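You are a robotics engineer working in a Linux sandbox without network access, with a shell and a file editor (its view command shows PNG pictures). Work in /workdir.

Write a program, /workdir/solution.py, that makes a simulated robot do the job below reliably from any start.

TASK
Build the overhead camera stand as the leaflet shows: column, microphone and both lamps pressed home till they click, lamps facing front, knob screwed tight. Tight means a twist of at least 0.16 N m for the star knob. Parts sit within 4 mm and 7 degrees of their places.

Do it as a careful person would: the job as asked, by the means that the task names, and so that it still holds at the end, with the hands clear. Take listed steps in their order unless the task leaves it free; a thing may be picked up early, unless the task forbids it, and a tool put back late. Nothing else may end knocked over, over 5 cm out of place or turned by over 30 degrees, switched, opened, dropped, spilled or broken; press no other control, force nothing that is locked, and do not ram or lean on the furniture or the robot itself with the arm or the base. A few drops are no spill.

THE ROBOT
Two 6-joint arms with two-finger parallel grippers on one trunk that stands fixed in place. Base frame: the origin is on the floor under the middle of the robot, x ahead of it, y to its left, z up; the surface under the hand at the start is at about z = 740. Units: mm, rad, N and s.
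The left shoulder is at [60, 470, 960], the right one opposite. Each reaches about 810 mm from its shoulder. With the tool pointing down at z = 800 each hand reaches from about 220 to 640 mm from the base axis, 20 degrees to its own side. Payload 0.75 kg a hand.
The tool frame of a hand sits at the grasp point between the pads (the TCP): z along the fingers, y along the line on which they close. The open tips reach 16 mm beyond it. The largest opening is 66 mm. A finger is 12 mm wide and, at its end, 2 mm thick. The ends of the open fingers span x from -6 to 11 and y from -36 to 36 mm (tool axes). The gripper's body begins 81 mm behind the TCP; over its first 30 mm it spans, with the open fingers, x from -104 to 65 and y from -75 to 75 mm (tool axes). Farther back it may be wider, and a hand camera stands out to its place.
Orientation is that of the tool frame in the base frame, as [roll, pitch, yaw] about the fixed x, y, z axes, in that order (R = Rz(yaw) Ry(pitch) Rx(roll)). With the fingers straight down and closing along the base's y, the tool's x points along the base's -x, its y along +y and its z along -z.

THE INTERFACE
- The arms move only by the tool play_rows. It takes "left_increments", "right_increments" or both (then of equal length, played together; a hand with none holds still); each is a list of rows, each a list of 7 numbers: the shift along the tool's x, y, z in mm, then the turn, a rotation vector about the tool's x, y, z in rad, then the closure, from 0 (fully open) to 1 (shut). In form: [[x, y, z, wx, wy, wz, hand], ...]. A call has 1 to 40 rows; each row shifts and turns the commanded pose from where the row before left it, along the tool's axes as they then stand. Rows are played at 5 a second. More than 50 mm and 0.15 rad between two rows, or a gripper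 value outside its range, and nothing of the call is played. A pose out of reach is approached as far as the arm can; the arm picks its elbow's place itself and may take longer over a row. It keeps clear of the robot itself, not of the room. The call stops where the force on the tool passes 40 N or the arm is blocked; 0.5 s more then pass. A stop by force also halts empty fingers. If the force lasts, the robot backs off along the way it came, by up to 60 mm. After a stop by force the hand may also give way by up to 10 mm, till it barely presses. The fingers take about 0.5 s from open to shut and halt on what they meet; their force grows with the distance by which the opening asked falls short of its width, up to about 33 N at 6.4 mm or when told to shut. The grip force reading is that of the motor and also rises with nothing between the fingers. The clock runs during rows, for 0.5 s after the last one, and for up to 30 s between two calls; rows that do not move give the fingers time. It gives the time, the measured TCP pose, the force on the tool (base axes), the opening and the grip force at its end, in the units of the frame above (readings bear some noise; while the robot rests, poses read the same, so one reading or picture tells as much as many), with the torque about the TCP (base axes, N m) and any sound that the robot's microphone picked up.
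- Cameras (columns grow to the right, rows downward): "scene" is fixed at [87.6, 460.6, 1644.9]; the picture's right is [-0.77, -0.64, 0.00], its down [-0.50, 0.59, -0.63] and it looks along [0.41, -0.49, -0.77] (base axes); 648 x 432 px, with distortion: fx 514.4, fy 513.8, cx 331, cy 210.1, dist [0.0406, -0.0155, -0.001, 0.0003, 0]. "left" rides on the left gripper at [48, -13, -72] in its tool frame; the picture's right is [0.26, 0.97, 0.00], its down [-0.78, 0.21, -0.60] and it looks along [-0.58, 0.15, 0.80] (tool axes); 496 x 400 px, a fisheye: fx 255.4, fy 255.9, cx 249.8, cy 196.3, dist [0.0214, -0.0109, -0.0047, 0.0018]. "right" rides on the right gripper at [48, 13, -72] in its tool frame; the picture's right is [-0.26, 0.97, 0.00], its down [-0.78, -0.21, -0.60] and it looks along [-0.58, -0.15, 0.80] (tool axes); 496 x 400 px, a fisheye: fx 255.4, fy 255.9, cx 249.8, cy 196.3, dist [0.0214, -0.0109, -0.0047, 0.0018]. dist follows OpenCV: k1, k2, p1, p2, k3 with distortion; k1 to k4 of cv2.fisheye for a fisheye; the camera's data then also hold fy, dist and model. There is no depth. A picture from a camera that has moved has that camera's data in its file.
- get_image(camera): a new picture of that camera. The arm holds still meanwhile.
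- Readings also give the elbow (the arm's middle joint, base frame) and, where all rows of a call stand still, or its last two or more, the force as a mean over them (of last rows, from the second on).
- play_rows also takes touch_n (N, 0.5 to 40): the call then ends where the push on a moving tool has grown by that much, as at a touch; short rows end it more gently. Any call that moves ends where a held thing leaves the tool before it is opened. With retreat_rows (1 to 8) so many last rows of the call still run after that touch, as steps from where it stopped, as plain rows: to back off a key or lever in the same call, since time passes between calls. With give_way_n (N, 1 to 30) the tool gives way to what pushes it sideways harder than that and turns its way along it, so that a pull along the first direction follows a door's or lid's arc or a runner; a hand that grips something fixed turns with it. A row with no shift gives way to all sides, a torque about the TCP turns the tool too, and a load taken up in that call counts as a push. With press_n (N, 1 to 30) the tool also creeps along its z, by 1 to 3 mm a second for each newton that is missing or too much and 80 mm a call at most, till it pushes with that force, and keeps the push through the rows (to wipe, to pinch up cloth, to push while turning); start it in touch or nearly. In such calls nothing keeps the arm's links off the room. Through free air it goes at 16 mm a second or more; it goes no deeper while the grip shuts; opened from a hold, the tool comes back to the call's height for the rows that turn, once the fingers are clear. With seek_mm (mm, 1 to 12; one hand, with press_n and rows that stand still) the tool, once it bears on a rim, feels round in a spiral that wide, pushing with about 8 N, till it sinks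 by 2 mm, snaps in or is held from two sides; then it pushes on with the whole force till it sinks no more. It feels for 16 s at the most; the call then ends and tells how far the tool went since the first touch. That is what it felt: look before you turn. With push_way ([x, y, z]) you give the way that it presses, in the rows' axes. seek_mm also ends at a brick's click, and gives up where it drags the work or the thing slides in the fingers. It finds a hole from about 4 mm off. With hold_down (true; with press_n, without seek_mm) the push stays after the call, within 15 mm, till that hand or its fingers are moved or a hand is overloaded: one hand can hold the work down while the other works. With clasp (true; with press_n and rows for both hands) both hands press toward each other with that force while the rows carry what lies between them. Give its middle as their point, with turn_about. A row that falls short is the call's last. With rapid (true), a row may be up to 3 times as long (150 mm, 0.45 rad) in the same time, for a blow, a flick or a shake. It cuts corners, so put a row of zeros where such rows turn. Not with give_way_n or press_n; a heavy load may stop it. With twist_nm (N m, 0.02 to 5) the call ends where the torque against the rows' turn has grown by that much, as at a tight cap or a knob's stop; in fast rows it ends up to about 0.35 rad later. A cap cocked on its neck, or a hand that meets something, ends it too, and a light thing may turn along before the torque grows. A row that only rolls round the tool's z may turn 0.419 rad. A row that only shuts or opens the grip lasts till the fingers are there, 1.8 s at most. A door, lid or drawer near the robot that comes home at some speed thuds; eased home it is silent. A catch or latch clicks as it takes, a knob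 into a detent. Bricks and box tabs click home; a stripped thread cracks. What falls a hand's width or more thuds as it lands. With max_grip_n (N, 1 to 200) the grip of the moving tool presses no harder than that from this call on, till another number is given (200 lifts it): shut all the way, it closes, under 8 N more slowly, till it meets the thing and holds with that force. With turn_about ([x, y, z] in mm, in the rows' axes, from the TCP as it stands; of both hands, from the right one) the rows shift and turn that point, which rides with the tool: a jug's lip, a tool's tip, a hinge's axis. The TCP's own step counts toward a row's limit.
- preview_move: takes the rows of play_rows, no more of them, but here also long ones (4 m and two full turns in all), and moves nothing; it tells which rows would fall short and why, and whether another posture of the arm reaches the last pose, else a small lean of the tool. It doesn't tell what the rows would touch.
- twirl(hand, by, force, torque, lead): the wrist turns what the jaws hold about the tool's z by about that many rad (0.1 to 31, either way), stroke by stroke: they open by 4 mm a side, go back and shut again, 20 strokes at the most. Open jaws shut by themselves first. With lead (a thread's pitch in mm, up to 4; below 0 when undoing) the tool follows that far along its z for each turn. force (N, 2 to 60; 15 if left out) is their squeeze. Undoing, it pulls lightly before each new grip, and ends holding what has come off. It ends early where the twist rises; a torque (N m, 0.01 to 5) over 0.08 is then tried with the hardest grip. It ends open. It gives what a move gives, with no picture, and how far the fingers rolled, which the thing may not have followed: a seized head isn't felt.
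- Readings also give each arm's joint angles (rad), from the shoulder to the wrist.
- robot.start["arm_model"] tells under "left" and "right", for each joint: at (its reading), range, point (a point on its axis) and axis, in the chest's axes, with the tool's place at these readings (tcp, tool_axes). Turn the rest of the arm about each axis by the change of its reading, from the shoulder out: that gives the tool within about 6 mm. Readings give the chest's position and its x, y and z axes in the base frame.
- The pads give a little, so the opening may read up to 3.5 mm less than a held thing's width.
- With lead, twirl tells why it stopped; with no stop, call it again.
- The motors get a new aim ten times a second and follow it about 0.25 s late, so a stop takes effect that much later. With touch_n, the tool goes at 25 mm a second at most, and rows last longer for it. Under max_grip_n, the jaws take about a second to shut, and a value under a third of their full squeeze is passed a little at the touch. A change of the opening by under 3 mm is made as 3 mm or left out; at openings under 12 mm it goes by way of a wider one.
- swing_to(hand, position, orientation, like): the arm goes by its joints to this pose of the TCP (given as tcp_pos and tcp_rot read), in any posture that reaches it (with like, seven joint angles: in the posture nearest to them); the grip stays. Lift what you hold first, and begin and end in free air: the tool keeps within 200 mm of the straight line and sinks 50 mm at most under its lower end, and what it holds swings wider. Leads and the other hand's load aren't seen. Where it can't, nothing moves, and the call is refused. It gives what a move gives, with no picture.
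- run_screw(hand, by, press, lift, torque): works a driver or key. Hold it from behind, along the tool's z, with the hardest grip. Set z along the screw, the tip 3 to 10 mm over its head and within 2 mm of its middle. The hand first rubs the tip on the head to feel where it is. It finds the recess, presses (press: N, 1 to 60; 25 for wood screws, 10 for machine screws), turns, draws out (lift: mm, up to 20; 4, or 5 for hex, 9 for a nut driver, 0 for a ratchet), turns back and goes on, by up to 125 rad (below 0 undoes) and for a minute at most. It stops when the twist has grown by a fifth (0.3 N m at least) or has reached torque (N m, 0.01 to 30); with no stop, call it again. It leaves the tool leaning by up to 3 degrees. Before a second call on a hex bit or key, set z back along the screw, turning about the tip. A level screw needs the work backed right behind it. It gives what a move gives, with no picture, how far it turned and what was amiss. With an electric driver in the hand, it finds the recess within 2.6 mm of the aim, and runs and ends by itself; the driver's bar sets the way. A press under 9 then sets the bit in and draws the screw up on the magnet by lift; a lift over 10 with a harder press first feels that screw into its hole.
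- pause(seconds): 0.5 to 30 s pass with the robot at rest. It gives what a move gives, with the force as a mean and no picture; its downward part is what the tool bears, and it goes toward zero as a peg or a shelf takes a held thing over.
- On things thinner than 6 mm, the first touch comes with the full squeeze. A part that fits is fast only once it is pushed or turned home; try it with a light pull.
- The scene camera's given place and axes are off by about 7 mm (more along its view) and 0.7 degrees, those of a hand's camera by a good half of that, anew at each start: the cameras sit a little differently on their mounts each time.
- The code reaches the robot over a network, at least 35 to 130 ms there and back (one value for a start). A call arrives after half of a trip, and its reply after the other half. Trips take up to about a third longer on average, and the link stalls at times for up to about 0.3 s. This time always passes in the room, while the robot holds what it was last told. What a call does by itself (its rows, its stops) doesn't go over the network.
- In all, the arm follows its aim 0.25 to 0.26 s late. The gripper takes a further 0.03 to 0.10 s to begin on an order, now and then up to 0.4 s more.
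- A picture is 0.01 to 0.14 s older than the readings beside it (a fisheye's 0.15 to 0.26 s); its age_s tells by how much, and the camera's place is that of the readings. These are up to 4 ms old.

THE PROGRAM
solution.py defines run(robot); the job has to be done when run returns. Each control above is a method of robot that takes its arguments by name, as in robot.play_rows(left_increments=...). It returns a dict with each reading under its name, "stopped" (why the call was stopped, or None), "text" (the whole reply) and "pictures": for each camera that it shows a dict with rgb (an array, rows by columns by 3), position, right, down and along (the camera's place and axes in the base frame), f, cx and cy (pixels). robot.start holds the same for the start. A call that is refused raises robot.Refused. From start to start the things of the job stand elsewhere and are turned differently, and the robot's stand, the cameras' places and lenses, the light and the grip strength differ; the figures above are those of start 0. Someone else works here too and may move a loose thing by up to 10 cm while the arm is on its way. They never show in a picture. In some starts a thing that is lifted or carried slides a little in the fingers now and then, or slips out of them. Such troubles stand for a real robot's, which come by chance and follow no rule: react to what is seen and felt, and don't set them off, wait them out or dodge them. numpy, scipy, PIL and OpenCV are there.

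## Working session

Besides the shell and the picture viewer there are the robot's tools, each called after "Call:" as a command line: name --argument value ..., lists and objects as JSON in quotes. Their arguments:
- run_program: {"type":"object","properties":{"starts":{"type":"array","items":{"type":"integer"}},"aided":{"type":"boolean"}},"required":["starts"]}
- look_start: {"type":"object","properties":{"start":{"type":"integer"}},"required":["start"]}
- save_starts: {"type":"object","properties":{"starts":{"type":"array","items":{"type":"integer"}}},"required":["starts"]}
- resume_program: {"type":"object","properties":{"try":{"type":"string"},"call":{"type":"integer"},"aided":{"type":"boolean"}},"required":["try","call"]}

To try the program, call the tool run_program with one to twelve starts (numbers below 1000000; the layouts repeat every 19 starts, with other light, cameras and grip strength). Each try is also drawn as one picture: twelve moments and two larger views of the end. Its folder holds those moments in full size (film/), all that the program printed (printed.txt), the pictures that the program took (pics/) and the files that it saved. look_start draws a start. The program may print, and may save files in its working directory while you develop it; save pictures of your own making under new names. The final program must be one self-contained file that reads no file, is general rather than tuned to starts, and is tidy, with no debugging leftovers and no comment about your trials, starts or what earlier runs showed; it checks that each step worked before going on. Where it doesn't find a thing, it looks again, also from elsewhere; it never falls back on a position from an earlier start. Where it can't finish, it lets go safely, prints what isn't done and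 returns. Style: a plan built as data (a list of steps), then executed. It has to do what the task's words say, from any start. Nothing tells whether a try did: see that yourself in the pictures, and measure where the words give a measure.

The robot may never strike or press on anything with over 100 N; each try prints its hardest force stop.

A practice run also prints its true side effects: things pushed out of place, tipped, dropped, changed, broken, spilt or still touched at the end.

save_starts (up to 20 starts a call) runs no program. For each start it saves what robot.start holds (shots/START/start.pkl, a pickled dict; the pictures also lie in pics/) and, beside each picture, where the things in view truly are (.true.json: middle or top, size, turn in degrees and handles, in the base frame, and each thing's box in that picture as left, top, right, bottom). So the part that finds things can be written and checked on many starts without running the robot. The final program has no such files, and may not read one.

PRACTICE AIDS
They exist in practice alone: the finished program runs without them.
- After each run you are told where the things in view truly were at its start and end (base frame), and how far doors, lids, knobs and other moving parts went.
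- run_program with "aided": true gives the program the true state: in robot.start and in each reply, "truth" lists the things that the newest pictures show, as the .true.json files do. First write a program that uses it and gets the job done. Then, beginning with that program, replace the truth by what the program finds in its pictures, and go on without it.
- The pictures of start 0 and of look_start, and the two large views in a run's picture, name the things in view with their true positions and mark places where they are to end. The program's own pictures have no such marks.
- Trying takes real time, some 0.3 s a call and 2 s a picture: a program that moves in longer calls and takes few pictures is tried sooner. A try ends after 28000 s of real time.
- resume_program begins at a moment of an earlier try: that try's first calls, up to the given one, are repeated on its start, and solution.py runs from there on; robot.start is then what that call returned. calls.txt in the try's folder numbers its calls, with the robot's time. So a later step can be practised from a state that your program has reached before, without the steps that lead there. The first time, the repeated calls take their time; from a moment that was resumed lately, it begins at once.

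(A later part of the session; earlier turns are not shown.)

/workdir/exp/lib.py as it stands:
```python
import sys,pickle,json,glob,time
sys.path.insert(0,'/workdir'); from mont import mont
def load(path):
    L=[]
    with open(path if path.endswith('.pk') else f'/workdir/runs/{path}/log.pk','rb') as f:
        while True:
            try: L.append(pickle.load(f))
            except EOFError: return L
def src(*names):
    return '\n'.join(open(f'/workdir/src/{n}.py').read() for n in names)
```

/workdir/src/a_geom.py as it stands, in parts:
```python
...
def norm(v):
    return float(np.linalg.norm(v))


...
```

```bash
cd /workdir/exp; timeout 500 python3 fake.py 0 3 2>&1 | tail -15
```

```text
0 67s r2870 c334 l113  [531. -23.] ba:L4(40,40) ba:R3(24,24) ba:R3(8,8)->[347.6 -36.8] c0.0 y-87 ba:R0(0,0) co:L1(16,16) shsp:L3(16,16)f30 laba:L2(16,16)w36f18 lela:L0(0,0) rila:L3(16,16)DETOUR rila:R2(32,32) losp:L1(16,16) bo:R1(0,0)w36 kn:R0(0,0) co:R1(8,8) mi:R0(0,0)w22 ca:R1(0,0)f6
3 23s r2671 c316 l105  [503.  17.] ba:L3(32,32) ba:L3(16,16)->[343.9  29.2] c0.1 y-90 ba:R0(0,0) co:L0(0,0) shsp:L2(8,8)f30 laba:L1(0,0)w31f12 lela:L0(0,0) rila:L2(16,16) losp:L0(8,8) bo:R1(16,16)w31 kn:R1(16,16) co:R2(24,24) mi:R1(8,8)w22 ca:R1(0,0)f6
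```

Call:
run_program --starts '[139,140,141,142,143,144,145,146,147,148,149,150]'

```text
start 139: the program ran to its end; ended at 986 s after 477 calls; force stops 0; side effects: none; picture: runs/046_start139/film.png
truly, at the start (base frame, mm): camera stand base middle [523.0, -67.0, 766.0], turned -95.0 degrees; battery pack middle [481.0, -488.0, 777.0], turned -2.0 degrees; short spacer middle [563.0, 121.0, 769.0], turned -102.0 degrees; lamp bar middle [498.0, 206.0, 779.0], turned -102.0 degrees; long spacer middle [577.0, 190.0, 778.0], turned -102.0 degrees; camera boom middle [471.0, -240.0, 781.0], turned -90.0 degrees; counterweight middle [564.0, -473.0, 752.0], turned 131.0 degrees; small camera middle [390.0, -380.0, 766.0], turned -90.0 degrees; square column middle [591.0, 258.0, 824.0], turned -102.0 degrees; little lamp middle [429.0, 266.0, 776.0], turned -102.0 degrees; little lamp middle [411.0, 178.0, 776.0], turned -102.0 degrees; star knob middle [460.0, -320.0, 771.0], turned -90.0 degrees; microphone middle [483.0, -387.0, 768.0], turned 115.0 degrees; column parts board middle [493.0, 207.0, 753.0], turned -102.0 degrees; boom parts board middle [465.0, -320.0, 753.0], turned -90.0 degrees
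truly, at the end (base frame, mm): camera stand base middle [340.0, -40.0, 766.0], turned -88.0 degrees; battery pack middle [297.0, -90.0, 795.0], turned 93.0 degrees; short spacer middle [360.0, -38.0, 803.0], turned -178.0 degrees; lamp bar middle [360.0, -38.0, 827.0], turned -88.0 degrees; long spacer middle [360.0, -39.0, 860.0], turned -178.0 degrees; camera boom middle [331.0, -40.0, 895.0], turned -87.0 degrees; counterweight middle [420.0, -36.0, 905.0], turned 96.0 degrees; small camera middle [248.0, -45.0, 892.0], turned -87.0 degrees; square column middle [360.0, -39.0, 838.0], turned -178.0 degrees; little lamp middle [357.0, 40.0, 844.0], turned -87.0 degrees; little lamp middle [363.0, -116.0, 844.0], turned -88.0 degrees; star knob middle [360.0, -39.0, 920.0], turned -68.0 degrees; microphone middle [305.0, -41.0, 914.0], turned -110.0 degrees; boom parts board middle [465.0, -320.0, 753.0], turned -90.0 degrees; blue drape middle [665.0, 513.0, 758.0], its own corners [[631.0, 526.0, 741.0], [566.0, 453.0, 759.0], [724.0, 501.0, 741.0], [685.0, 597.0, 741.0]], 28% lying open; column parts board middle [493.0, 207.0, 753.0], turned -102.0 degrees
All is done.

start 140: the program ran to its end; ended at 947 s after 458 calls; force stops 0; side effects: none; picture: runs/046_start140/film.png
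truly, at the start (base frame, mm): camera stand base middle [470.0, -139.0, 766.0], turned -83.0 degrees; battery pack middle [500.0, -440.0, 781.0], turned -90.0 degrees; short spacer middle [536.0, 65.0, 769.0], turned -93.0 degrees; lamp bar middle [460.0, 139.0, 779.0], turned -93.0 degrees; long spacer middle [540.0, 135.0, 778.0], turned -93.0 degrees; camera boom middle [421.0, -290.0, 781.0], turned -90.0 degrees; counterweight middle [484.0, -528.0, 757.0], turned 159.0 degrees; small camera middle [340.0, -430.0, 766.0], turned -90.0 degrees; square column middle [543.0, 205.0, 824.0], turned -93.0 degrees; little lamp middle [382.0, 187.0, 776.0], turned -93.0 degrees; little lamp middle [378.0, 97.0, 776.0], turned -93.0 degrees; star knob middle [410.0, -370.0, 771.0], turned -90.0 degrees; microphone middle [419.0, -417.0, 768.0], turned -27.0 degrees; boom parts board middle [415.0, -370.0, 753.0], turned -90.0 degrees; column parts board middle [455.0, 139.0, 753.0], turned -93.0 degrees; leaflet middle [736.0, -398.0, 873.0], turned -70.0 degrees
truly, at the end (base frame, mm): camera stand base middle [305.0, -106.0, 766.0], turned -82.0 degrees; battery pack middle [267.0, -159.0, 795.0], turned -82.0 degrees; short spacer middle [325.0, -104.0, 803.0], turned -172.0 degrees; lamp bar middle [324.0, -103.0, 827.0], turned -82.0 degrees; long spacer middle [325.0, -104.0, 860.0], turned -172.0 degrees; camera boom middle [296.0, -108.0, 895.0], turned -82.0 degrees; counterweight middle [383.0, -95.0, 905.0], turned 0.0 degrees; small camera middle [213.0, -120.0, 892.0], turned -82.0 degrees; square column middle [325.0, -103.0, 838.0], turned -172.0 degrees; little lamp middle [314.0, -26.0, 844.0], turned -82.0 degrees; little lamp middle [335.0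, -180.0, 844.0], turned -81.0 degrees; star knob middle [325.0, -103.0, 920.0], turned -61.0 degrees; microphone middle [270.0, -111.0, 914.0], turned 149.0 degrees; boom parts board middle [414.0, -370.0, 753.0], turned -90.0 degrees; blue drape middle [615.0, 463.0, 758.0], its own corners [[581.0, 476.0, 741.0], [516.0, 403.0, 759.0], [674.0, 451.0, 741.0], [635.0, 547.0, 741.0]], 28% lying open
All is done.

start 141: the program ran to its end; ended at 989 s after 483 calls; force stops 0; side effects: none; picture: runs/046_start141/film.png
truly, at the start (base frame, mm): camera stand base middle [476.0, 24.0, 766.0], turned -101.0 degrees; battery pack middle [500.0, -290.0, 781.0], turned -90.0 degrees; short spacer middle [535.0, 440.0, 751.0], turned -1.0 degrees; lamp bar middle [461.0, 277.0, 779.0], turned -87.0 degrees; long spacer middle [541.0, 280.0, 778.0], turned -87.0 degrees; camera boom middle [421.0, -140.0, 781.0], turned -90.0 degrees; counterweight middle [358.0, -371.0, 757.0], turned 180.0 degrees; small camera middle [340.0, -280.0, 766.0], turned -90.0 degrees; square column middle [538.0, 350.0, 824.0], turned -87.0 degrees; little lamp middle [379.0, 318.0, 776.0], turned -87.0 degrees; little lamp middle [383.0, 228.0, 776.0], turned -87.0 degrees; star knob middle [410.0, -220.0, 771.0], turned -90.0 degrees; microphone middle [406.0, -283.0, 768.0], turned -139.0 degrees; column parts board middle [456.0, 276.0, 753.0], turned -87.0 degrees; boom parts board middle [415.0, -220.0, 753.0], turned -90.0 degrees
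truly, at the end (base frame, mm): camera stand base middle [346.0, 41.0, 766.0], turned -97.0 degrees; battery pack middle [296.0, -2.0, 795.0], turned -97.0 degrees; short spacer middle [366.0, 39.0, 803.0], turned -6.0 degrees; lamp bar middle [366.0, 39.0, 827.0], turned -95.0 degrees; long spacer middle [366.0, 39.0, 860.0], turned -96.0 degrees; camera boom middle [337.0, 42.0, 895.0], turned -96.0 degrees; counterweight middle [425.0, 32.0, 904.0], turned -27.0 degrees; small camera middle [255.0, 52.0, 893.0], turned -97.0 degrees; little lamp middle [373.0, 117.0, 844.0], turned -96.0 degrees; little lamp middle [358.0, -39.0, 844.0], turned -96.0 degrees; star knob middle [366.0, 39.0, 920.0], turned -97.0 degrees; microphone middle [311.0, 45.0, 914.0], turned -115.0 degrees; column parts board middle [456.0, 277.0, 753.0], turned -87.0 degrees; boom parts board middle [415.0, -220.0, 753.0], turned -90.0 degrees; blue drape middle [615.0, 613.0, 758.0], its own corners [[581.0, 626.0, 741.0], [516.0, 553.0, 759.0], [674.0, 601.0, 741.0], [635.0, 697.0, 741.0]], 28% lying open
All is done.

start 142: the program ran to its end; ended at 894 s after 457 calls; force stops 0; side effects: none; picture: runs/046_start142/film.png
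truly, at the start (base frame, mm): camera stand base middle [443.0, -30.0, 766.0], turned -106.0 degrees; battery pack middle [500.0, -340.0, 781.0], turned -90.0 degrees; short spacer middle [532.0, 185.0, 769.0], turned -81.0 degrees; lamp bar middle [441.0, 241.0, 779.0], turned -81.0 degrees; long spacer middle [520.0, 254.0, 778.0], turned -81.0 degrees; camera boom middle [421.0, -190.0, 781.0], turned -90.0 degrees; counterweight middle [319.0, -412.0, 760.0], turned -55.0 degrees; small camera middle [340.0, -330.0, 766.0], turned -90.0 degrees; square column middle [509.0, 323.0, 824.0], turned -81.0 degrees; little lamp middle [355.0, 272.0, 776.0], turned -81.0 degrees; little lamp middle [370.0, 184.0, 776.0], turned -81.0 degrees; star knob middle [410.0, -270.0, 771.0], turned -90.0 degrees; microphone middle [436.0, -327.0, 768.0], turned -159.0 degrees; column parts board middle [436.0, 240.0, 753.0], turned -81.0 degrees; boom parts board middle [415.0, -270.0, 753.0], turned -90.0 degrees; leaflet middle [690.0, -227.0, 873.0], turned -90.0 degrees
truly, at the end (base frame, mm): camera stand base middle [352.0, -23.0, 766.0], turned -99.0 degrees; battery pack middle [300.0, -64.0, 795.0], turned -98.0 degrees; lamp bar middle [372.0, -25.0, 827.0], turned -99.0 degrees; long spacer middle [372.0, -25.0, 860.0], turned -99.0 degrees; camera boom middle [343.0, -21.0, 895.0], turned -99.0 degrees; counterweight middle [430.0, -35.0, 905.0], turned 46.0 degrees; small camera middle [260.0, -8.0, 892.0], turned -99.0 degrees; square column middle [372.0, -26.0, 838.0], turned -99.0 degrees; little lamp middle [384.0, 52.0, 844.0], turned -99.0 degrees; little lamp middle [360.0, -102.0, 844.0], turned -99.0 degrees; star knob middle [372.0, -26.0,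 920.0], turned -50.0 degrees; microphone middle [317.0, -17.0, 914.0], turned -166.0 degrees; boom parts board middle [415.0, -270.0, 753.0], turned -90.0 degrees; column parts board middle [437.0, 241.0, 753.0], turned -81.0 degrees; blue drape middle [615.0, 563.0, 758.0], its own corners [[581.0, 576.0, 741.0], [516.0, 503.0, 759.0], [674.0, 551.0, 741.0], [635.0, 647.0, 741.0]], 28% lying open
All is done.

start 143: the program ran to its end; ended at 988 s after 507 calls; force stops 0; side effects: none; picture: runs/046_start143/film.png
truly, at the start (base frame, mm): camera stand base middle [548.0, -14.0, 766.0], turned -107.0 degrees; battery pack middle [620.0, -436.0, 777.0], turned 171.0 degrees; short spacer middle [647.0, 209.0, 769.0], turned -92.0 degrees; lamp bar middle [570.0, 282.0, 779.0], turned -92.0 degrees; long spacer middle [650.0, 279.0, 778.0], turned -92.0 degrees; camera boom middle [509.0, -190.0, 781.0], turned -90.0 degrees; counterweight middle [342.0, -376.0, 757.0], turned 88.0 degrees; small camera middle [427.0, -329.0, 766.0], turned -90.0 degrees; square column middle [653.0, 349.0, 824.0], turned -92.0 degrees; little lamp middle [492.0, 330.0, 776.0], turned -92.0 degrees; little lamp middle [488.0, 240.0, 776.0], turned -92.0 degrees; star knob middle [497.0, -270.0, 771.0], turned -90.0 degrees; microphone middle [515.0, -333.0, 768.0], turned 163.0 degrees; boom parts board middle [502.0, -270.0, 753.0], turned -90.0 degrees
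truly, at the end (base frame, mm): camera stand base middle [377.0, 39.0, 766.0], turned -89.0 degrees; battery pack middle [333.0, -9.0, 795.0], turned -89.0 degrees; short spacer middle [397.0, 40.0, 803.0], turned -179.0 degrees; lamp bar middle [397.0, 40.0, 827.0], turned -89.0 degrees; long spacer middle [397.0, 40.0, 860.0], turned -179.0 degrees; camera boom middle [368.0, 39.0, 895.0], turned -89.0 degrees; counterweight middle [457.0, 40.0, 904.0], turned -99.0 degrees; small camera middle [285.0, 38.0, 893.0], turned -89.0 degrees; little lamp middle [396.0, 118.0, 844.0], turned -90.0 degrees; little lamp middle [398.0, -38.0, 844.0], turned -89.0 degrees; star knob middle [397.0, 40.0, 920.0], turned -68.0 degrees; microphone middle [342.0, 39.0, 914.0], turned -162.0 degrees; boom parts board middle [502.0, -270.0, 753.0], turned -90.0 degrees; column parts board middle [565.0, 283.0, 753.0], turned -92.0 degrees
All is done.

start 144: the program ran to its end; ended at 1024 s after 491 calls; force stops 0; side effects: none; picture: runs/046_start144/film.png
truly, at the start (base frame, mm): camera stand base middle [478.0, 73.0, 766.0], turned -102.0 degrees; battery pack middle [414.0, -337.0, 777.0], turned 6.0 degrees; short spacer middle [543.0, 314.0, 769.0], turned -82.0 degrees; lamp bar middle [454.0, 372.0, 779.0], turned -82.0 degrees; long spacer middle [533.0, 383.0, 778.0], turned -82.0 degrees; camera boom middle [421.0, -90.0, 781.0], turned -90.0 degrees; counterweight middle [342.0, -313.0, 760.0], turned 123.0 degrees; small camera middle [340.0, -230.0, 766.0], turned -90.0 degrees; square column middle [523.0, 452.0, 824.0], turned -82.0 degrees; little lamp middle [369.0, 405.0, 776.0], turned -82.0 degrees; little lamp middle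 [381.0, 316.0, 776.0], turned -82.0 degrees; star knob middle [410.0, -170.0, 771.0], turned -90.0 degrees; microphone middle [420.0, -245.0, 781.0], turned -90.0 degrees; boom parts board middle [415.0, -170.0, 753.0], turned -90.0 degrees; column parts board middle [449.0, 371.0, 753.0], turned -82.0 degrees; leaflet middle [677.0, -263.0, 873.0], turned -95.0 degrees
truly, at the end (base frame, mm): camera stand base middle [307.0, 70.0, 766.0], turned -95.0 degrees; battery pack middle [259.0, 26.0, 795.0], turned 85.0 degrees; lamp bar middle [328.0, 69.0, 827.0], turned -95.0 degrees; long spacer middle [328.0, 69.0, 860.0], turned 175.0 degrees; camera boom middle [298.0, 71.0, 895.0], turned -95.0 degrees; counterweight middle [387.0, 63.0, 905.0], turned -74.0 degrees; small camera middle [216.0, 78.0, 892.0], turned -95.0 degrees; little lamp middle [334.0, 147.0, 844.0], turned -94.0 degrees; little lamp middle [321.0, -9.0, 844.0], turned -95.0 degrees; star knob middle [327.0, 69.0, 920.0], turned -61.0 degrees; microphone middle [272.0, 73.0, 914.0], turned -69.0 degrees; column parts board middle [449.0, 372.0, 753.0], turned -82.0 degrees; blue drape middle [615.0, 663.0, 758.0], its own corners [[581.0, 676.0, 741.0], [516.0, 603.0, 759.0], [674.0, 651.0, 741.0], [635.0, 747.0, 741.0]], 28% lying open; boom parts board middle [415.0, -170.0, 753.0], turned -90.0 degrees
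All is done.

start 145: the program ran to its end; ended at 912 s after 461 calls; force stops 0; side effects: none; picture: runs/046_start145/film.png
truly, at the start (base frame, mm): camera stand base middle [478.0, 91.0, 766.0], turned -81.0 degrees; battery pack middle [500.0, -240.0, 781.0], turned -90.0 degrees; short spacer middle [515.0, 297.0, 769.0], turned -85.0 degrees; lamp bar middle [430.0, 360.0, 779.0], turned -85.0 degrees; long spacer middle [509.0, 367.0, 778.0], turned -85.0 degrees; camera boom middle [421.0, -90.0, 781.0], turned -90.0 degrees; counterweight middle [459.0, -339.0, 752.0], turned -123.0 degrees; small camera middle [340.0, -230.0, 766.0], turned -90.0 degrees; square column middle [503.0, 437.0, 824.0], turned -85.0 degrees; little lamp middle [346.0, 398.0, 776.0], turned -85.0 degrees; little lamp middle [354.0, 308.0, 776.0], turned -85.0 degrees; star knob middle [410.0, -170.0, 771.0], turned -90.0 degrees; microphone middle [436.0, -248.0, 768.0], turned -84.0 degrees; boom parts board middle [415.0, -170.0, 753.0], turned -90.0 degrees; column parts board middle [425.0, 360.0, 753.0], turned -85.0 degrees; leaflet middle [692.0, -209.0, 873.0], turned -90.0 degrees
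truly, at the end (base frame, mm): camera stand base middle [316.0, 69.0, 766.0], turned -89.0 degrees; battery pack middle [271.0, 21.0, 795.0], turned -89.0 degrees; short spacer middle [336.0, 69.0, 803.0], turned 179.0 degrees; lamp bar middle [336.0, 70.0, 827.0], turned -90.0 degrees; long spacer middle [336.0, 69.0, 860.0], turned 180.0 degrees; camera boom middle [307.0, 70.0, 895.0], turned -90.0 degrees; counterweight middle [396.0, 69.0, 904.0], turned -138.0 degrees; small camera middle [224.0, 70.0, 893.0], turned -91.0 degrees; little lamp middle [336.0, 148.0, 844.0], turned -90.0 degrees; little lamp middle [337.0, -8.0, 844.0], turned -90.0 degrees; star knob middle [336.0, 69.0, 920.0], turned -82.0 degrees; microphone middle [281.0, 70.0, 915.0], turned -161.0 degrees; column parts board middle [424.0, 360.0, 753.0], turned -85.0 degrees; blue drape middle [615.0, 663.0, 758.0], its own corners [[581.0, 676.0, 741.0], [516.0, 603.0, 759.0], [674.0, 651.0, 741.0], [635.0, 747.0, 741.0]], 28% lying open; boom parts board middle [414.0, -170.0, 753.0], turned -90.0 degrees
All is done.

start 146: the program ran to its end; ended at 914 s after 472 calls; force stops 0; side effects: none; picture: runs/046_start146/film.png
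truly, at the start (base frame, mm): camera stand base middle [467.0, 69.0, 766.0], turned -83.0 degrees; battery pack middle [453.0, -338.0, 777.0], turned -122.0 degrees; short spacer middle [525.0, 289.0, 769.0], turned -98.0 degrees; lamp bar middle [455.0, 369.0, 779.0], turned -98.0 degrees; long spacer middle [535.0, 358.0, 778.0], turned -98.0 degrees; camera boom middle [421.0, -90.0, 781.0], turned -90.0 degrees; counterweight middle [350.0, -327.0, 752.0], turned -150.0 degrees; small camera middle [340.0, -230.0, 766.0], turned -90.0 degrees; square column middle [544.0, 427.0, 824.0], turned -98.0 degrees; little lamp middle [382.0, 424.0, 776.0], turned -98.0 degrees; little lamp middle [370.0, 335.0, 776.0], turned -98.0 degrees; star knob middle [410.0, -170.0, 771.0], turned -90.0 degrees; microphone middle [438.0, -214.0, 768.0], turned -4.0 degrees; column parts board middle [450.0, 369.0, 753.0], turned -98.0 degrees; boom parts board middle [415.0, -170.0, 753.0], turned -90.0 degrees
truly, at the end (base frame, mm): camera stand base middle [297.0, 62.0, 766.0], turned -90.0 degrees; battery pack middle [253.0, 14.0, 795.0], turned -90.0 degrees; short spacer middle [317.0, 62.0, 803.0], turned 179.0 degrees; lamp bar middle [317.0, 62.0, 827.0], turned -91.0 degrees; long spacer middle [318.0, 62.0, 860.0], turned 179.0 degrees; camera boom middle [288.0, 62.0, 895.0], turned -91.0 degrees; counterweight middle [377.0, 60.0, 904.0], turned -158.0 degrees; small camera middle [205.0, 65.0, 893.0], turned -91.0 degrees; little lamp middle [318.0, 140.0, 844.0], turned -91.0 degrees; little lamp middle [316.0, -16.0, 844.0], turned -90.0 degrees; star knob middle [317.0, 62.0, 920.0], turned -85.0 degrees; microphone middle [262.0, 63.0, 914.0], turned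 -71.0 degrees; column parts board middle [450.0, 369.0, 753.0], turned -98.0 degrees; blue drape middle [615.0, 663.0, 758.0], its own corners [[581.0, 676.0, 741.0], [516.0, 603.0, 759.0], [674.0, 651.0, 741.0], [635.0, 747.0, 741.0]], 28% lying open; boom parts board middle [415.0, -170.0, 753.0], turned -90.0 degrees
All is done.

start 147: the program ran to its end; ended at 1056 s after 536 calls; force stops 0; side effects: none; picture: runs/046_start147/film.png
truly, at the start (base frame, mm): camera stand base middle [550.0, -35.0, 766.0], turned -95.0 degrees; battery pack middle [615.0, -437.0, 777.0], turned -51.0 degrees; short spacer middle [642.0, 189.0, 769.0], turned -92.0 degrees; lamp bar middle [563.0, 261.0, 779.0], turned -92.0 degrees; long spacer middle [643.0, 259.0, 778.0], turned -92.0 degrees; camera boom middle [521.0, -190.0, 781.0], turned -90.0 degrees; counterweight middle [603.0, -282.0, 770.0], turned -104.0 degrees; small camera middle [440.0, -330.0, 766.0], turned -90.0 degrees; square column middle [645.0, 329.0, 824.0], turned -92.0 degrees; little lamp middle [485.0, 308.0, 776.0], turned -92.0 degrees; little lamp middle [482.0, 218.0, 776.0], turned -92.0 degrees; star knob middle [510.0, -270.0, 771.0], turned -90.0 degrees; microphone middle [524.0, -333.0, 768.0], turned 178.0 degrees; boom parts board middle [515.0, -270.0, 753.0], turned -90.0 degrees; column parts board middle [558.0, 261.0, 753.0], turned -92.0 degrees
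truly, at the end (base frame, mm): camera stand base middle [386.0, 36.0, 766.0], turned -88.0 degrees; battery pack middle [342.0, -14.0, 795.0], turned 93.0 degrees; short spacer middle [406.0, 37.0, 803.0], turned -88.0 degrees; lamp bar middle [406.0, 37.0, 827.0], turned -88.0 degrees; long spacer middle [406.0, 37.0, 860.0], turned -178.0 degrees; camera boom middle [377.0, 36.0, 895.0], turned -88.0 degrees; counterweight middle [465.0, 39.0, 904.0], turned -109.0 degrees; small camera middle [293.0, 33.0, 893.0], turned -88.0 degrees; little lamp middle [403.0, 115.0, 844.0], turned -88.0 degrees; little lamp middle [409.0, -41.0, 844.0], turned -87.0 degrees; star knob middle [406.0, 37.0, 920.0], turned -67.0 degrees; microphone middle [351.0, 35.0, 914.0], turned -78.0 degrees; boom parts board middle [515.0, -270.0, 753.0], turned -90.0 degrees; column parts board middle [558.0, 261.0, 753.0], turned -92.0 degrees
All is done.

start 148: the program ran to its end; ended at 991 s after 490 calls; force stops 0; side effects: none; picture: runs/046_start148/film.png
truly, at the start (base frame, mm): camera stand base middle [528.0, -15.0, 766.0], turned -97.0 degrees; battery pack middle [550.0, -340.0, 781.0], turned -90.0 degrees; short spacer middle [586.0, 185.0, 769.0], turned -86.0 degrees; lamp bar middle [501.0, 250.0, 779.0], turned -86.0 degrees; long spacer middle [581.0, 255.0, 778.0], turned -86.0 degrees; camera boom middle [471.0, -190.0, 781.0], turned -90.0 degrees; counterweight middle [445.0, -439.0, 752.0], turned -15.0 degrees; small camera middle [390.0, -330.0, 766.0], turned -90.0 degrees; square column middle [577.0, 325.0, 824.0], turned -86.0 degrees; little lamp middle [419.0, 290.0, 776.0], turned -86.0 degrees; little lamp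 middle [424.0, 200.0, 776.0], turned -86.0 degrees; star knob middle [460.0, -270.0, 771.0], turned -90.0 degrees; microphone middle [470.0, -345.0, 781.0], turned -90.0 degrees; boom parts board middle [465.0, -270.0, 753.0], turned -90.0 degrees; column parts board middle [496.0, 250.0, 753.0], turned -86.0 degrees
truly, at the end (base frame, mm): camera stand base middle [347.0, -34.0, 766.0], turned -91.0 degrees; battery pack middle [302.0, -81.0, 795.0], turned -91.0 degrees; short spacer middle [368.0, -34.0, 803.0], turned 179.0 degrees; lamp bar middle [368.0, -35.0, 827.0], turned -91.0 degrees; long spacer middle [368.0, -35.0, 860.0], turned 179.0 degrees; camera boom middle [338.0, -34.0, 895.0], turned -91.0 degrees; counterweight middle [426.0, -36.0, 905.0], turned 17.0 degrees; small camera middle [256.0, -33.0, 892.0], turned -91.0 degrees; square column middle [367.0, -35.0, 838.0], turned 179.0 degrees; little lamp middle [369.0, 43.0, 844.0], turned -92.0 degrees; little lamp middle [366.0, -113.0, 844.0], turned -91.0 degrees; star knob middle [367.0, -35.0, 920.0], turned -70.0 degrees; microphone middle [312.0, -34.0, 914.0], turned -47.0 degrees; boom parts board middle [465.0, -270.0, 753.0], turned -90.0 degrees; column parts board middle [496.0, 250.0, 753.0], turned -86.0 degrees
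All is done.

start 149: the program ran to its end; ended at 976 s after 484 calls; force stops 0; side effects: none; picture: runs/046_start149/film.png
truly, at the start (base frame, mm): camera stand base middle [493.0, -111.0, 766.0], turned -97.0 degrees; battery pack middle [307.0, -412.0, 777.0], turned -40.0 degrees; short spacer middle [576.0, 102.0, 769.0], turned -91.0 degrees; lamp bar middle [497.0, 173.0, 779.0], turned -91.0 degrees; long spacer middle [577.0, 172.0, 778.0], turned -91.0 degrees; camera boom middle [471.0, -290.0, 781.0], turned -90.0 degrees; counterweight middle [518.0, -377.0, 770.0], turned -122.0 degrees; small camera middle [390.0, -430.0, 766.0], turned -90.0 degrees; square column middle [578.0, 242.0, 824.0], turned -91.0 degrees; little lamp middle [418.0, 219.0, 776.0], turned -91.0 degrees; little lamp middle [417.0, 129.0, 776.0], turned -91.0 degrees; star knob middle [460.0, -370.0, 771.0], turned -90.0 degrees; microphone middle [462.0, -436.0, 768.0], turned 149.0 degrees; column parts board middle [492.0, 173.0, 753.0], turned -91.0 degrees; boom parts board middle [465.0, -370.0, 753.0], turned -90.0 degrees
truly, at the end (base frame, mm): camera stand base middle [342.0, -68.0, 766.0], turned -89.0 degrees; battery pack middle [298.0, -117.0, 795.0], turned 92.0 degrees; short spacer middle [362.0, -68.0, 803.0], turned -179.0 degrees; lamp bar middle [362.0, -68.0, 827.0], turned -89.0 degrees; long spacer middle [362.0, -68.0, 860.0], turned -179.0 degrees; camera boom middle [333.0, -69.0, 895.0], turned -89.0 degrees; counterweight middle [422.0, -67.0, 904.0], turned -95.0 degrees; small camera middle [250.0, -70.0, 893.0], turned -89.0 degrees; square column middle [362.0, -68.0, 838.0], turned -179.0 degrees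; little lamp middle [360.0, 10.0, 844.0], turned -89.0 degrees; little lamp middle [364.0, -146.0, 844.0], turned -86.0 degrees; star knob middle [362.0, -68.0, 920.0], turned -39.0 degrees; microphone middle [307.0, -70.0, 914.0], turned 172.0 degrees; boom parts board middle [465.0, -370.0, 753.0], turned -90.0 degrees; blue drape middle [664.0, 464.0, 758.0], its own corners [[631.0, 477.0, 741.0], [566.0, 403.0, 759.0], [724.0, 452.0, 741.0], [684.0, 547.0, 741.0]], 28% lying open
All is done.

start 150: the program ran to its end; ended at 912 s after 462 calls; force stops 0; side effects: none; picture: runs/046_start150/film.png
truly, at the start (base frame, mm): camera stand base middle [449.0, 20.0, 766.0], turned -81.0 degrees; battery pack middle [500.0, -290.0, 781.0], turned -90.0 degrees; short spacer middle [517.0, 248.0, 769.0], turned -85.0 degrees; lamp bar middle [431.0, 310.0, 779.0], turned -85.0 degrees; long spacer middle [511.0, 317.0, 778.0], turned -85.0 degrees; camera boom middle [421.0, -140.0, 781.0], turned -90.0 degrees; counterweight middle [500.0, -220.0, 770.0], turned -90.0 degrees; small camera middle [340.0, -280.0, 766.0], turned -90.0 degrees; square column middle [504.0, 387.0, 824.0], turned -85.0 degrees; little lamp middle [347.0, 347.0, 776.0], turned -85.0 degrees; little lamp middle [355.0, 258.0, 776.0], turned -85.0 degrees; star knob middle [429.0, -230.0, 771.0], turned 171.0 degrees; microphone middle [401.0, -285.0, 768.0], turned -27.0 degrees; boom parts board middle [415.0, -220.0, 753.0], turned -90.0 degrees; column parts board middle [426.0, 309.0, 753.0], turned -85.0 degrees
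truly, at the end (base frame, mm): camera stand base middle [325.0, 19.0, 766.0], turned -82.0 degrees; battery pack middle [288.0, -34.0, 795.0], turned -82.0 degrees; lamp bar middle [345.0, 22.0, 827.0], turned -82.0 degrees; long spacer middle [345.0, 22.0, 860.0], turned -172.0 degrees; camera boom middle [316.0, 18.0, 895.0], turned -83.0 degrees; counterweight middle [404.0, 29.0, 904.0], turned -74.0 degrees; small camera middle [234.0, 9.0, 893.0], turned -83.0 degrees; little lamp middle [335.0, 99.0, 844.0], turned -83.0 degrees; little lamp middle [355.0, -55.0, 844.0], turned -82.0 degrees; star knob middle [345.0, 22.0, 920.0], turned -175.0 degrees; microphone middle [290.0, 15.0, 914.0], turned -99.0 degrees; column parts board middle [426.0, 309.0, 753.0], turned -85.0 degrees; boom parts board middle [415.0, -220.0, 753.0], turned -90.0 degrees; blue drape middle [614.0, 614.0, 758.0], its own corners [[581.0, 627.0, 741.0], [516.0, 553.0, 759.0], [674.0, 602.0, 741.0], [634.0, 697.0, 741.0]], 28% lying open
All is done.
```

```bash
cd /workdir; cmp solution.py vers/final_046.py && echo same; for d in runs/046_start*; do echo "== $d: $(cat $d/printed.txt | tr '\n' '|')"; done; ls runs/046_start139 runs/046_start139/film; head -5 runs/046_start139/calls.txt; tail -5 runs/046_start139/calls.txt
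```

```text
same
== runs/046_start139: All is done.|
== runs/046_start140: All is done.|
== runs/046_start141: All is done.|
== runs/046_start142: All is done.|
== runs/046_start143: All is done.|
== runs/046_start144: All is done.|
== runs/046_start145: All is done.|
== runs/046_start146: All is done.|
== runs/046_start147: All is done.|
== runs/046_start148: All is done.|
== runs/046_start149: All is done.|
== runs/046_start150: All is done.|
runs/046_start139:
calls.txt
film
film.png
pics
printed.txt
solution.py

runs/046_start139/film:
00_0s.png
01_49s.png
02_79s.png
03_118s.png
04_154s.png
05_218s.png
06_276s.png
07_412s.png
08_521s.png
09_727s.png
10_853s.png
11_986s.png
1 0.8 s swing_to
2 6.0 s play_rows
3 6.8 s swing_to
4 9.6 s play_rows
5 9.6 s get_image
473 977.1 s play_rows
474 978.5 s play_rows
475 978.5 s get_image
476 980.1 s play_rows
477 986.4 s play_rows
```

View /workdir/runs/046_start144/film.png

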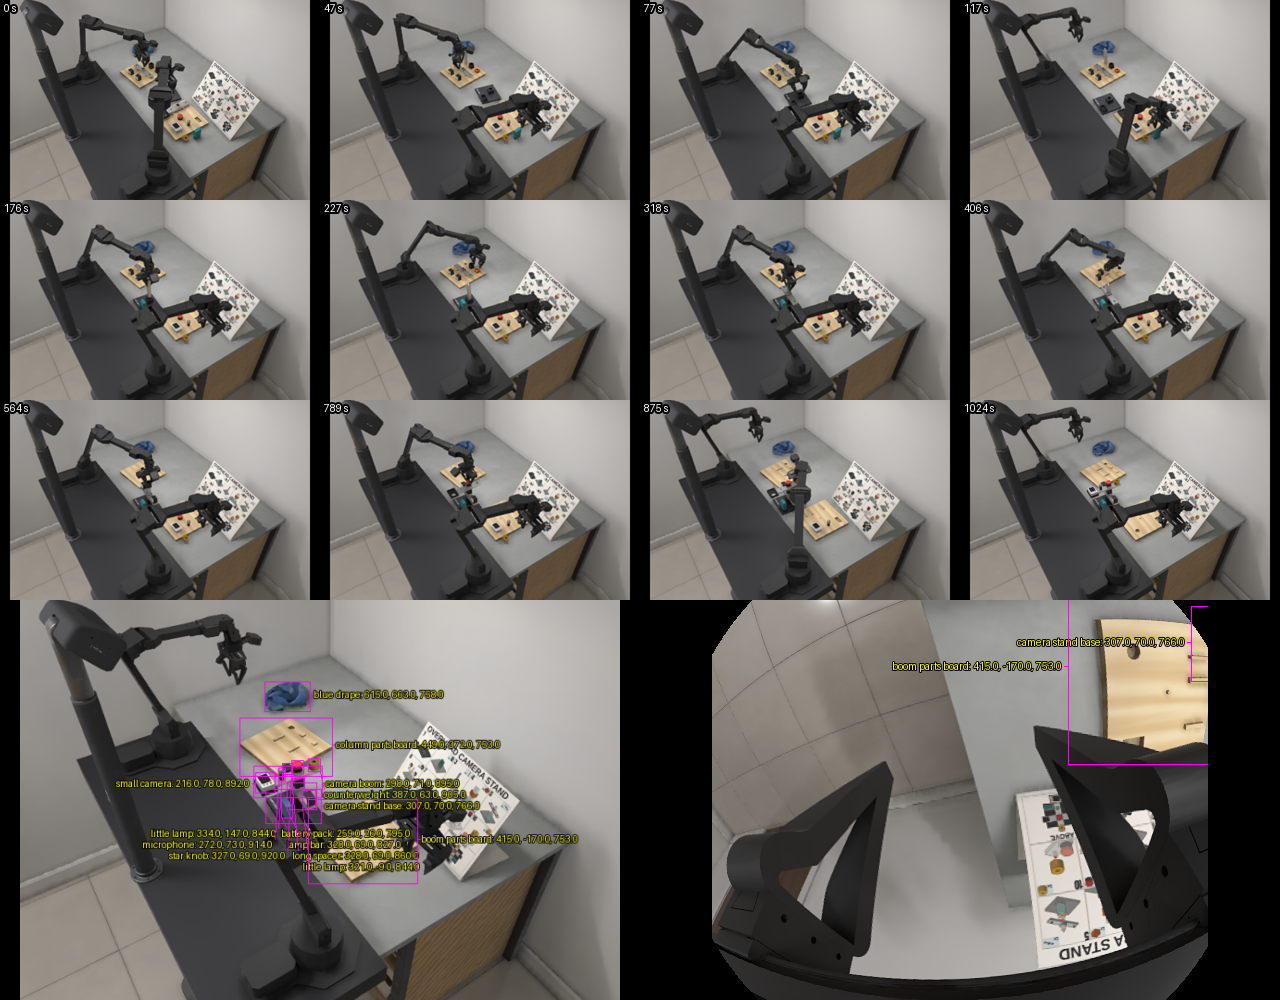

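```bash
cd /workdir; cat > exp/endcheck.py <<'EOF'
"""Largest miss of the true end poses against the leaflet's places, in the base's own axes."""
import numpy as np, sys
PLACES = dict(bat=(48.1,-45,795,180), ss=(0,20,803,90), bar=(0,20,827,180), ls=(0,20,860,90), boom=(0,-9,895,360),
              cw=(0,80,904.5,0), cam=(0,-92,892.5,360), col=(0,20,838,90), l1=(-78,20,844,360), l2=(78,20,844,360),
              knob=(0,20,920,0), mic=(0,-35,914,0))
for line in open(sys.argv[1]):
    n, *items = line.split(';')
    P = {i.split()[0]: np.array(i.split()[1:], float) for i in items}
    b = P.pop('base'); c, s = np.cos(np.radians(b[3])), np.sin(np.radians(b[3]))
    worst, turn = (0, ''), (0, '')
    for k, p in P.items():
        x, y, z, per = PLACES[k]
        d = np.linalg.norm(p[:3] - [b[0] + c*x - s*y, b[1] + s*x + c*y, z])
        a = abs((p[3] - b[3] + per/2) % per - per/2) if per else 0
        worst, turn = max(worst, (round(d, 1), k)), max(turn, (a, k))
    print(n, 'mm', *worst, '| deg', *turn, '| hidden', *[k for k in PLACES if k not in P])
EOF
cat > tmp/end046.txt <<'EOF'
139;base 340 -40 766 -88;bat 297 -90 795 93;ss 360 -38 803 -178;bar 360 -38 827 -88;ls 360 -39 860 -178;boom 331 -40 895 -87;cw 420 -36 905 96;cam 248 -45 892 -87;col 360 -39 838 -178;l1 357 40 844 -87;l2 363 -116 844 -88;knob 360 -39 920 -68;mic 305 -41 914 -110
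140;base 305 -106 766 -82;bat 267 -159 795 -82;ss 325 -104 803 -172;bar 324 -103 827 -82;ls 325 -104 860 -172;boom 296 -108 895 -82;cw 383 -95 905 0;cam 213 -120 892 -82;col 325 -103 838 -172;l1 314 -26 844 -82;l2 335 -180 844 -81;knob 325 -103 920 -61;mic 270 -111 914 149
141;base 346 41 766 -97;bat 296 -2 795 -97;ss 366 39 803 -6;bar 366 39 827 -95;ls 366 39 860 -96;boom 337 42 895 -96;cw 425 32 904 -27;cam 255 52 893 -97;l1 373 117 844 -96;l2 358 -39 844 -96;knob 366 39 920 -97;mic 311 45 914 -115
142;base 352 -23 766 -99;bat 300 -64 795 -98;bar 372 -25 827 -99;ls 372 -25 860 -99;boom 343 -21 895 -99;cw 430 -35 905 46;cam 260 -8 892 -99;col 372 -26 838 -99;l1 384 52 844 -99;l2 360 -102 844 -99;knob 372 -26 920 -50;mic 317 -17 914 -166
143;base 377 39 766 -89;bat 333 -9 795 -89;ss 397 40 803 -179;bar 397 40 827 -89;ls 397 40 860 -179;boom 368 39 895 -89;cw 457 40 904 -99;cam 285 38 893 -89;l1 396 118 844 -90;l2 398 -38 844 -89;knob 397 40 920 -68;mic 342 39 914 -162
144;base 307 70 766 -95;bat 259 26 795 85;bar 328 69 827 -95;ls 328 69 860 175;boom 298 71 895 -95;cw 387 63 905 -74;cam 216 78 892 -95;l1 334 147 844 -94;l2 321 -9 844 -95;knob 327 69 920 -61;mic 272 73 914 -69
145;base 316 69 766 -89;bat 271 21 795 -89;ss 336 69 803 179;bar 336 70 827 -90;ls 336 69 860 180;boom 307 70 895 -90;cw 396 69 904 -138;cam 224 70 893 -91;l1 336 148 844 -90;l2 337 -8 844 -90;knob 336 69 920 -82;mic 281 70 915 -161
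146;base 297 62 766 -90;bat 253 14 795 -90;ss 317 62 803 179;bar 317 62 827 -91;ls 318 62 860 179;boom 288 62 895 -91;cw 377 60 904 -158;cam 205 65 893 -91;l1 318 140 844 -91;l2 316 -16 844 -90;knob 317 62 920 -85;mic 262 63 914 -71
147;base 386 36 766 -88;bat 342 -14 795 93;ss 406 37 803 -88;bar 406 37 827 -88;ls 406 37 860 -178;boom 377 36 895 -88;cw 465 39 904 -109;cam 293 33 893 -88;l1 403 115 844 -88;l2 409 -41 844 -87;knob 406 37 920 -67;mic 351 35 914 -78
148;base 347 -34 766 -91;bat 302 -81 795 -91;ss 368 -34 803 179;bar 368 -35 827 -91;ls 368 -35 860 179;boom 338 -34 895 -91;cw 426 -36 905 17;cam 256 -33 892 -91;col 367 -35 838 179;l1 369 43 844 -92;l2 366 -113 844 -91;knob 367 -35 920 -70;mic 312 -34 914 -47
149;base 342 -68 766 -89;bat 298 -117 795 92;ss 362 -68 803 -179;bar 362 -68 827 -89;ls 362 -68 860 -179;boom 333 -69 895 -89;cw 422 -67 904 -95;cam 250 -70 893 -89;col 362 -68 838 -179;l1 360 10 844 -89;l2 364 -146 844 -86;knob 362 -68 920 -39;mic 307 -70 914 172
150;base 325 19 766 -82;bat 288 -34 795 -82;bar 345 22 827 -82;ls 345 22 860 -172;boom 316 18 895 -83;cw 404 29 904 -74;cam 234 9 893 -83;l1 335 99 844 -83;l2 355 -55 844 -82;knob 345 22 920 -175;mic 290 15 914 -99
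EOF
python3 exp/endcheck.py tmp/end046.txt; cat src/e_parts.py | sed -n 1,125p; ls pics tmp | head -80
```

```text
139 mm 1.9 cam | deg 1.0 l1 | hidden
140 mm 1.6 cam | deg 1.0 l2 | hidden
141 mm 2.6 l1 | deg 2.0 bar | hidden col
142 mm 1.4 cam | deg 1.0 bat | hidden ss
143 mm 0.9 bat | deg 1.0 l1 | hidden col
144 mm 1.3 ls | deg 1.0 l1 | hidden ss col
145 mm 2.7 cam | deg 2.0 ss | hidden col
146 mm 3.0 cam | deg 1.0 ss | hidden col
147 mm 1.2 cam | deg 1.0 l2 | hidden col
148 mm 1.3 cw | deg 1.0 l1 | hidden
149 mm 1.4 mic | deg 3.0 l2 | hidden
150 mm 2.9 cam | deg 1.0 l1 | hidden ss col
# ---------------------------------------------------------------- the kit
# Every part has z up from its foot and its front toward -y, as it sits in the finished stand.
TABLE, BOARD = 740.0, 18.0


def kit_shapes():
    kit = {name: Shape() for name in ('base', 'battery', 'column', 'short spacer', 'long spacer', 'lamp bar',
                                      'lamp', 'boom', 'knob', 'counterweight', 'microphone', 'camera')}
    kit['board'] = Shape(3.0)
    kit['board'].box(0, 0, 250, 250, 0, BOARD, 'wood', foot=0.5)
    s = kit['base']
    s.box(0, 0, 160, 140, 0, 16, 'dark', fillet=3.8, foot=0.5)
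    s.box(0, 20, 39.8, 39.8, 16, 52, 'dark', hole=(20.7, 20.7, 18, 1.9))
    s.box(48.1, -45, 53.6, 31.7, 16, 36, 'dark', hole=(45.5, 23.6, 18, 1.8))
    kit['battery'].box(0, 0, 44, 22, 0, 75, 'teal', fillet=4)
    kit['column'].box(0, 0, 20, 20, 0, 146, 'metal')
    kit['column'].drum(0, 0, 3.6, 146, 160, 'metal', side=0.5, top=0.5, foot=0)
    kit['short spacer'].box(0, 0, 29.8, 29.8, 0, 22, 'orange', hole=(20.9, 20.9, -1, 1.4))
    kit['long spacer'].box(0, 0, 29.7, 29.7, 0, 40, 'dark', hole=(20.9, 20.9, -1, 1.4))
    s = kit['lamp bar']
    s.box(0, 0, 194, 36, 0, 12, 'metal')
    s.box(0, 0, 30.7, 30.7, 12, 26, 'metal', hole=(20.9, 20.9, -1, 1.4))
    for x in (-78, 78):
        s.box(x, 0, 8.9, 8.9, 12, 19.7, 'metal', weight=0.6)
    kit['lamp'].box(0, 0, 35.8, 28, 0, 36.2, 'dark', fillet=2)
    kit['lamp'].patch((-15.3, -14, 5.3), (15.3, -14, 32.5), 'light')
    s = kit['boom']
    s.box(0, -3.1, 36, 166, 0, 12, 'metal')
    s.box(0, 0, 30.7, 30.7, 12, 26, 'metal', hole=(20.9, 20.9, -1, 1.4))
    s.drum(0, 60, 4.9, 12, 28.6, 'metal')
    s.drum(0, -55, 3.9, 12, 20, 'metal')
    s.box(0, -112.1, 69.8, 52, 0, 15.7, 'dark', hole=(61.7, 43.8, 4, 1.4))
    s.ring(12, -112.1, 4, 12.9, 1, -1)
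    s = kit['knob']
    s.star(7, 18, 15.6, 0.2, 13.1, 27.1, 'red', fillet=2)
    s.drum(0, 0, 16.1, 0, 3.7, 'dark', top=0, foot=1.5, side=0)
    s.drum(0, 0, 8, 3.7, 13.1, 'dark', top=0, foot=0)
    kit['counterweight'].drum(0, 0, 17.9, 0, 24, 'yellow', bore=5.2)
    kit['microphone'].drum(0, 0, 7.7, 0, 26.3, 'dark', top=0)
    kit['microphone'].ball(34.3, 11.3, 'metal')
    s = kit['camera']
    s.box(0, 0, 60, 42, 0, 28, 'white', fillet=3)
    s.patch((-26.2, -15.9, 28), (14.2, 15.9, 28), 'dark', 8)
    s.drum(12, 0, 11, -11, 0, 'dark', top=0)
    for y in (-11.5, 0, 11.5):
        s.drum(21.8, y, 3.3, 27, 28.1, 'red' if y > 0 else None, foot=0, side=0)
    return kit


SHAPES = kit_shapes()

# For each kind: how many times it looks the same in a full turn (0 if round), and the ways
# in which it can lie, each as a turn from upright about its own x or y.
UPRIGHT, ON_BACK, ON_FRONT, ON_SIDE, OTHER_SIDE, INVERTED = (EX, 0), (EX, -90), (EX, 90), (EY, 90), (EY, -90), (EY, 180)
HABITS = {
    'board': (4, [UPRIGHT]),
    'base': (1, [UPRIGHT]),
    'boom': (1, [UPRIGHT, INVERTED, ON_SIDE, OTHER_SIDE]),
    'lamp bar': (2, [UPRIGHT, INVERTED, ON_BACK]),
    'camera': (1, [UPRIGHT, (EY, -19), INVERTED, ON_BACK, ON_FRONT, ON_SIDE, OTHER_SIDE]),
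    'battery': (2, [UPRIGHT, ON_BACK, ON_SIDE]),
    'knob': (0, [UPRIGHT, INVERTED, ON_BACK]),
    'counterweight': (0, [UPRIGHT, ON_BACK, (EX, 40)]),
    'short spacer': (4, [UPRIGHT, ON_BACK]),
    'column': (4, [UPRIGHT, ON_BACK]),
    'lamp': (1, [UPRIGHT, ON_BACK, ON_FRONT, ON_SIDE, OTHER_SIDE]),
    'long spacer': (4, [UPRIGHT, ON_BACK]),
    'microphone': (0, [UPRIGHT, (EX, 85)]),
}

# The parts in the order in which they are looked for: kind, board, and the nest that the board has for it.
NESTS = {
    'boom': ('boom', 'right', (-80, 36, 26)),
    'lamp bar': ('lamp bar', 'left', (0, 5, 26)),
    'camera': ('camera', 'right', (60, -75, 18)),
    'column': ('column', 'left', (-70, 85, 4)),
    'left lamp': ('lamp', 'left', (-45, -75, 18)),
    'right lamp': ('lamp', 'left', (45, -75, 18)),
    'battery': ('battery', 'right', (70, 85, 4)),
    'knob': ('knob', 'right', (0, -5, 18)),
    'counterweight': ('counterweight', 'right', (0, 85, 18)),
    'short spacer': ('short spacer', 'left', (70, 85, 18)),
    'long spacer': ('long spacer', 'left', (0, 85, 18)),
    'microphone': ('microphone', 'right', (75, 5, 18)),
}

# Where a part is gripped, best first: the axes along which the fingers may close ('r' for any way across a
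# round part), its width there, and the middle of the grip.
GRIPS = {
    'base': [('xy', 39.6, (0, 20, 36)), ('y', 31.7, (48, -45, 31))],
    'battery': [('y', 22, (0, 0, 56)), ('x', 44, (0, 0, 56))],
    'column': [('xy', 20, (0, 0, 100)), ('xy', 20, (0, 0, 125))],
    'short spacer': [('xy', 29.6, (0, 0, 12)), ('xy', 29.6, (0, 0, 15))],
    'long spacer': [('xy', 29.6, (0, 0, 26)), ('xy', 29.6, (0, 0, 31))],
    'lamp bar': [('y', 36, (0, 0, 7)), ('x', 31, (0, 0, 22))],
    'boom': [('x', 36, (0, 0, 7)), ('y', 31, (0, 0, 22))],
    'lamp': [('x', 36, (0, 0, 18)), ('y', 28, (0, 0, 18)), ('x', 36, (0, 0, 24))],
    'knob': [('r', 34.6, (0, 0, 17)), ('r', 34.6, (0, 0, 20))],
    'counterweight': [('r', 35.8, (0, 0, 13)), ('r', 35.8, (0, 0, 16))],
    'microphone': [('r', 15.4, (0, 0, 12)), ('r', 22.4, (0, 0, 34.3))],
    'camera': [('y', 42, (0, 0, 18.5)), ('y', 42, (0, 0, 23.5)), ('y', 42, (0, 0, 14)), ('x', 60, (0, 0, 14))],
}
GROUND = ('board', 'base')
SIDED = ('lamp', 'camera')
REVERSIBLE = ('battery', 'short spacer', 'long spacer', 'counterweight')

# A lamp's outline is the same from front and back, and on each of its four ends.
HALF_TURN = flat(0, 0, 0, 180)
LAMP_ENDS = [pose(18 * EZ, turn(EY, 90 * i)) @ pose(-18 * EZ) for i in range(4)]
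LAMP_FRONT, LAMP_FOOT = pose((0, -14, 18), turn(EX, 90)), pose(R=turn(EX, 180))


def twins(kind):
    """The turns about its upright axis that leave a part looking the same."""
    fold = HABITS[kind][0] or 24
    return [flat(0, 0, 0, 360 * i / fold) for i in range(fold)]


def flips(kind):
    """No turn, and the turns that put a part upside down with its main body staying where it is."""
    middle = pose(SHAPES[kind].solids[0].mid)
    return [np.eye(4), *[middle @ pose(R=turn(axis, 180)) @ inv(middle) for axis in (EX, EY) if kind not in GROUND]]


def stances(kind):
pics:

tmp:
__pycache__
a.log
a.png
b.log
b.png
c.png
cmd_010_start11.pk
cmd_010_start15.pk
cmd_010_start17.pk
cmd_010_start9.pk
cmds.pk
d1.txt
d2.txt
e031.json
end031.png
end046.txt
f1.txt
f2.txt
f2a.log
f2b.log
f_12_cam0.jpg
f_12_cam1.jpg
f_12_col0.jpg
f_12_col1.jpg
f_30_cam0.jpg
f_30_cam1.jpg
f_30_col0.jpg
f_30_col1.jpg
f_34_boo0.jpg
f_34_boo1.jpg
f_34_cam0.jpg
f_34_cam1.jpg
f_3_boo0.jpg
f_3_boo1.jpg
f_3_cam0.jpg
f_3_cam1.jpg
f_3_col0.jpg
f_3_col1.jpg
f_3_lef0.jpg
f_3_lef1.jpg
f_6_cam0.jpg
f_6_cam1.jpg
f_6_col0.jpg
f_6_col1.jpg
final.py
finds
grab.log
h1.txt
h2.txt
held
lamp_017_start43.pk
lamp_017_start49.pk
m.jpg
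m.png
o.jpg
o.png
s111.png
s113.png
smoke
src_031
t12.png
t6.png
y58.py
```

```bash
cd /workdir; cmp solution.py vers/final_046.py && echo same
```

```text
same
```

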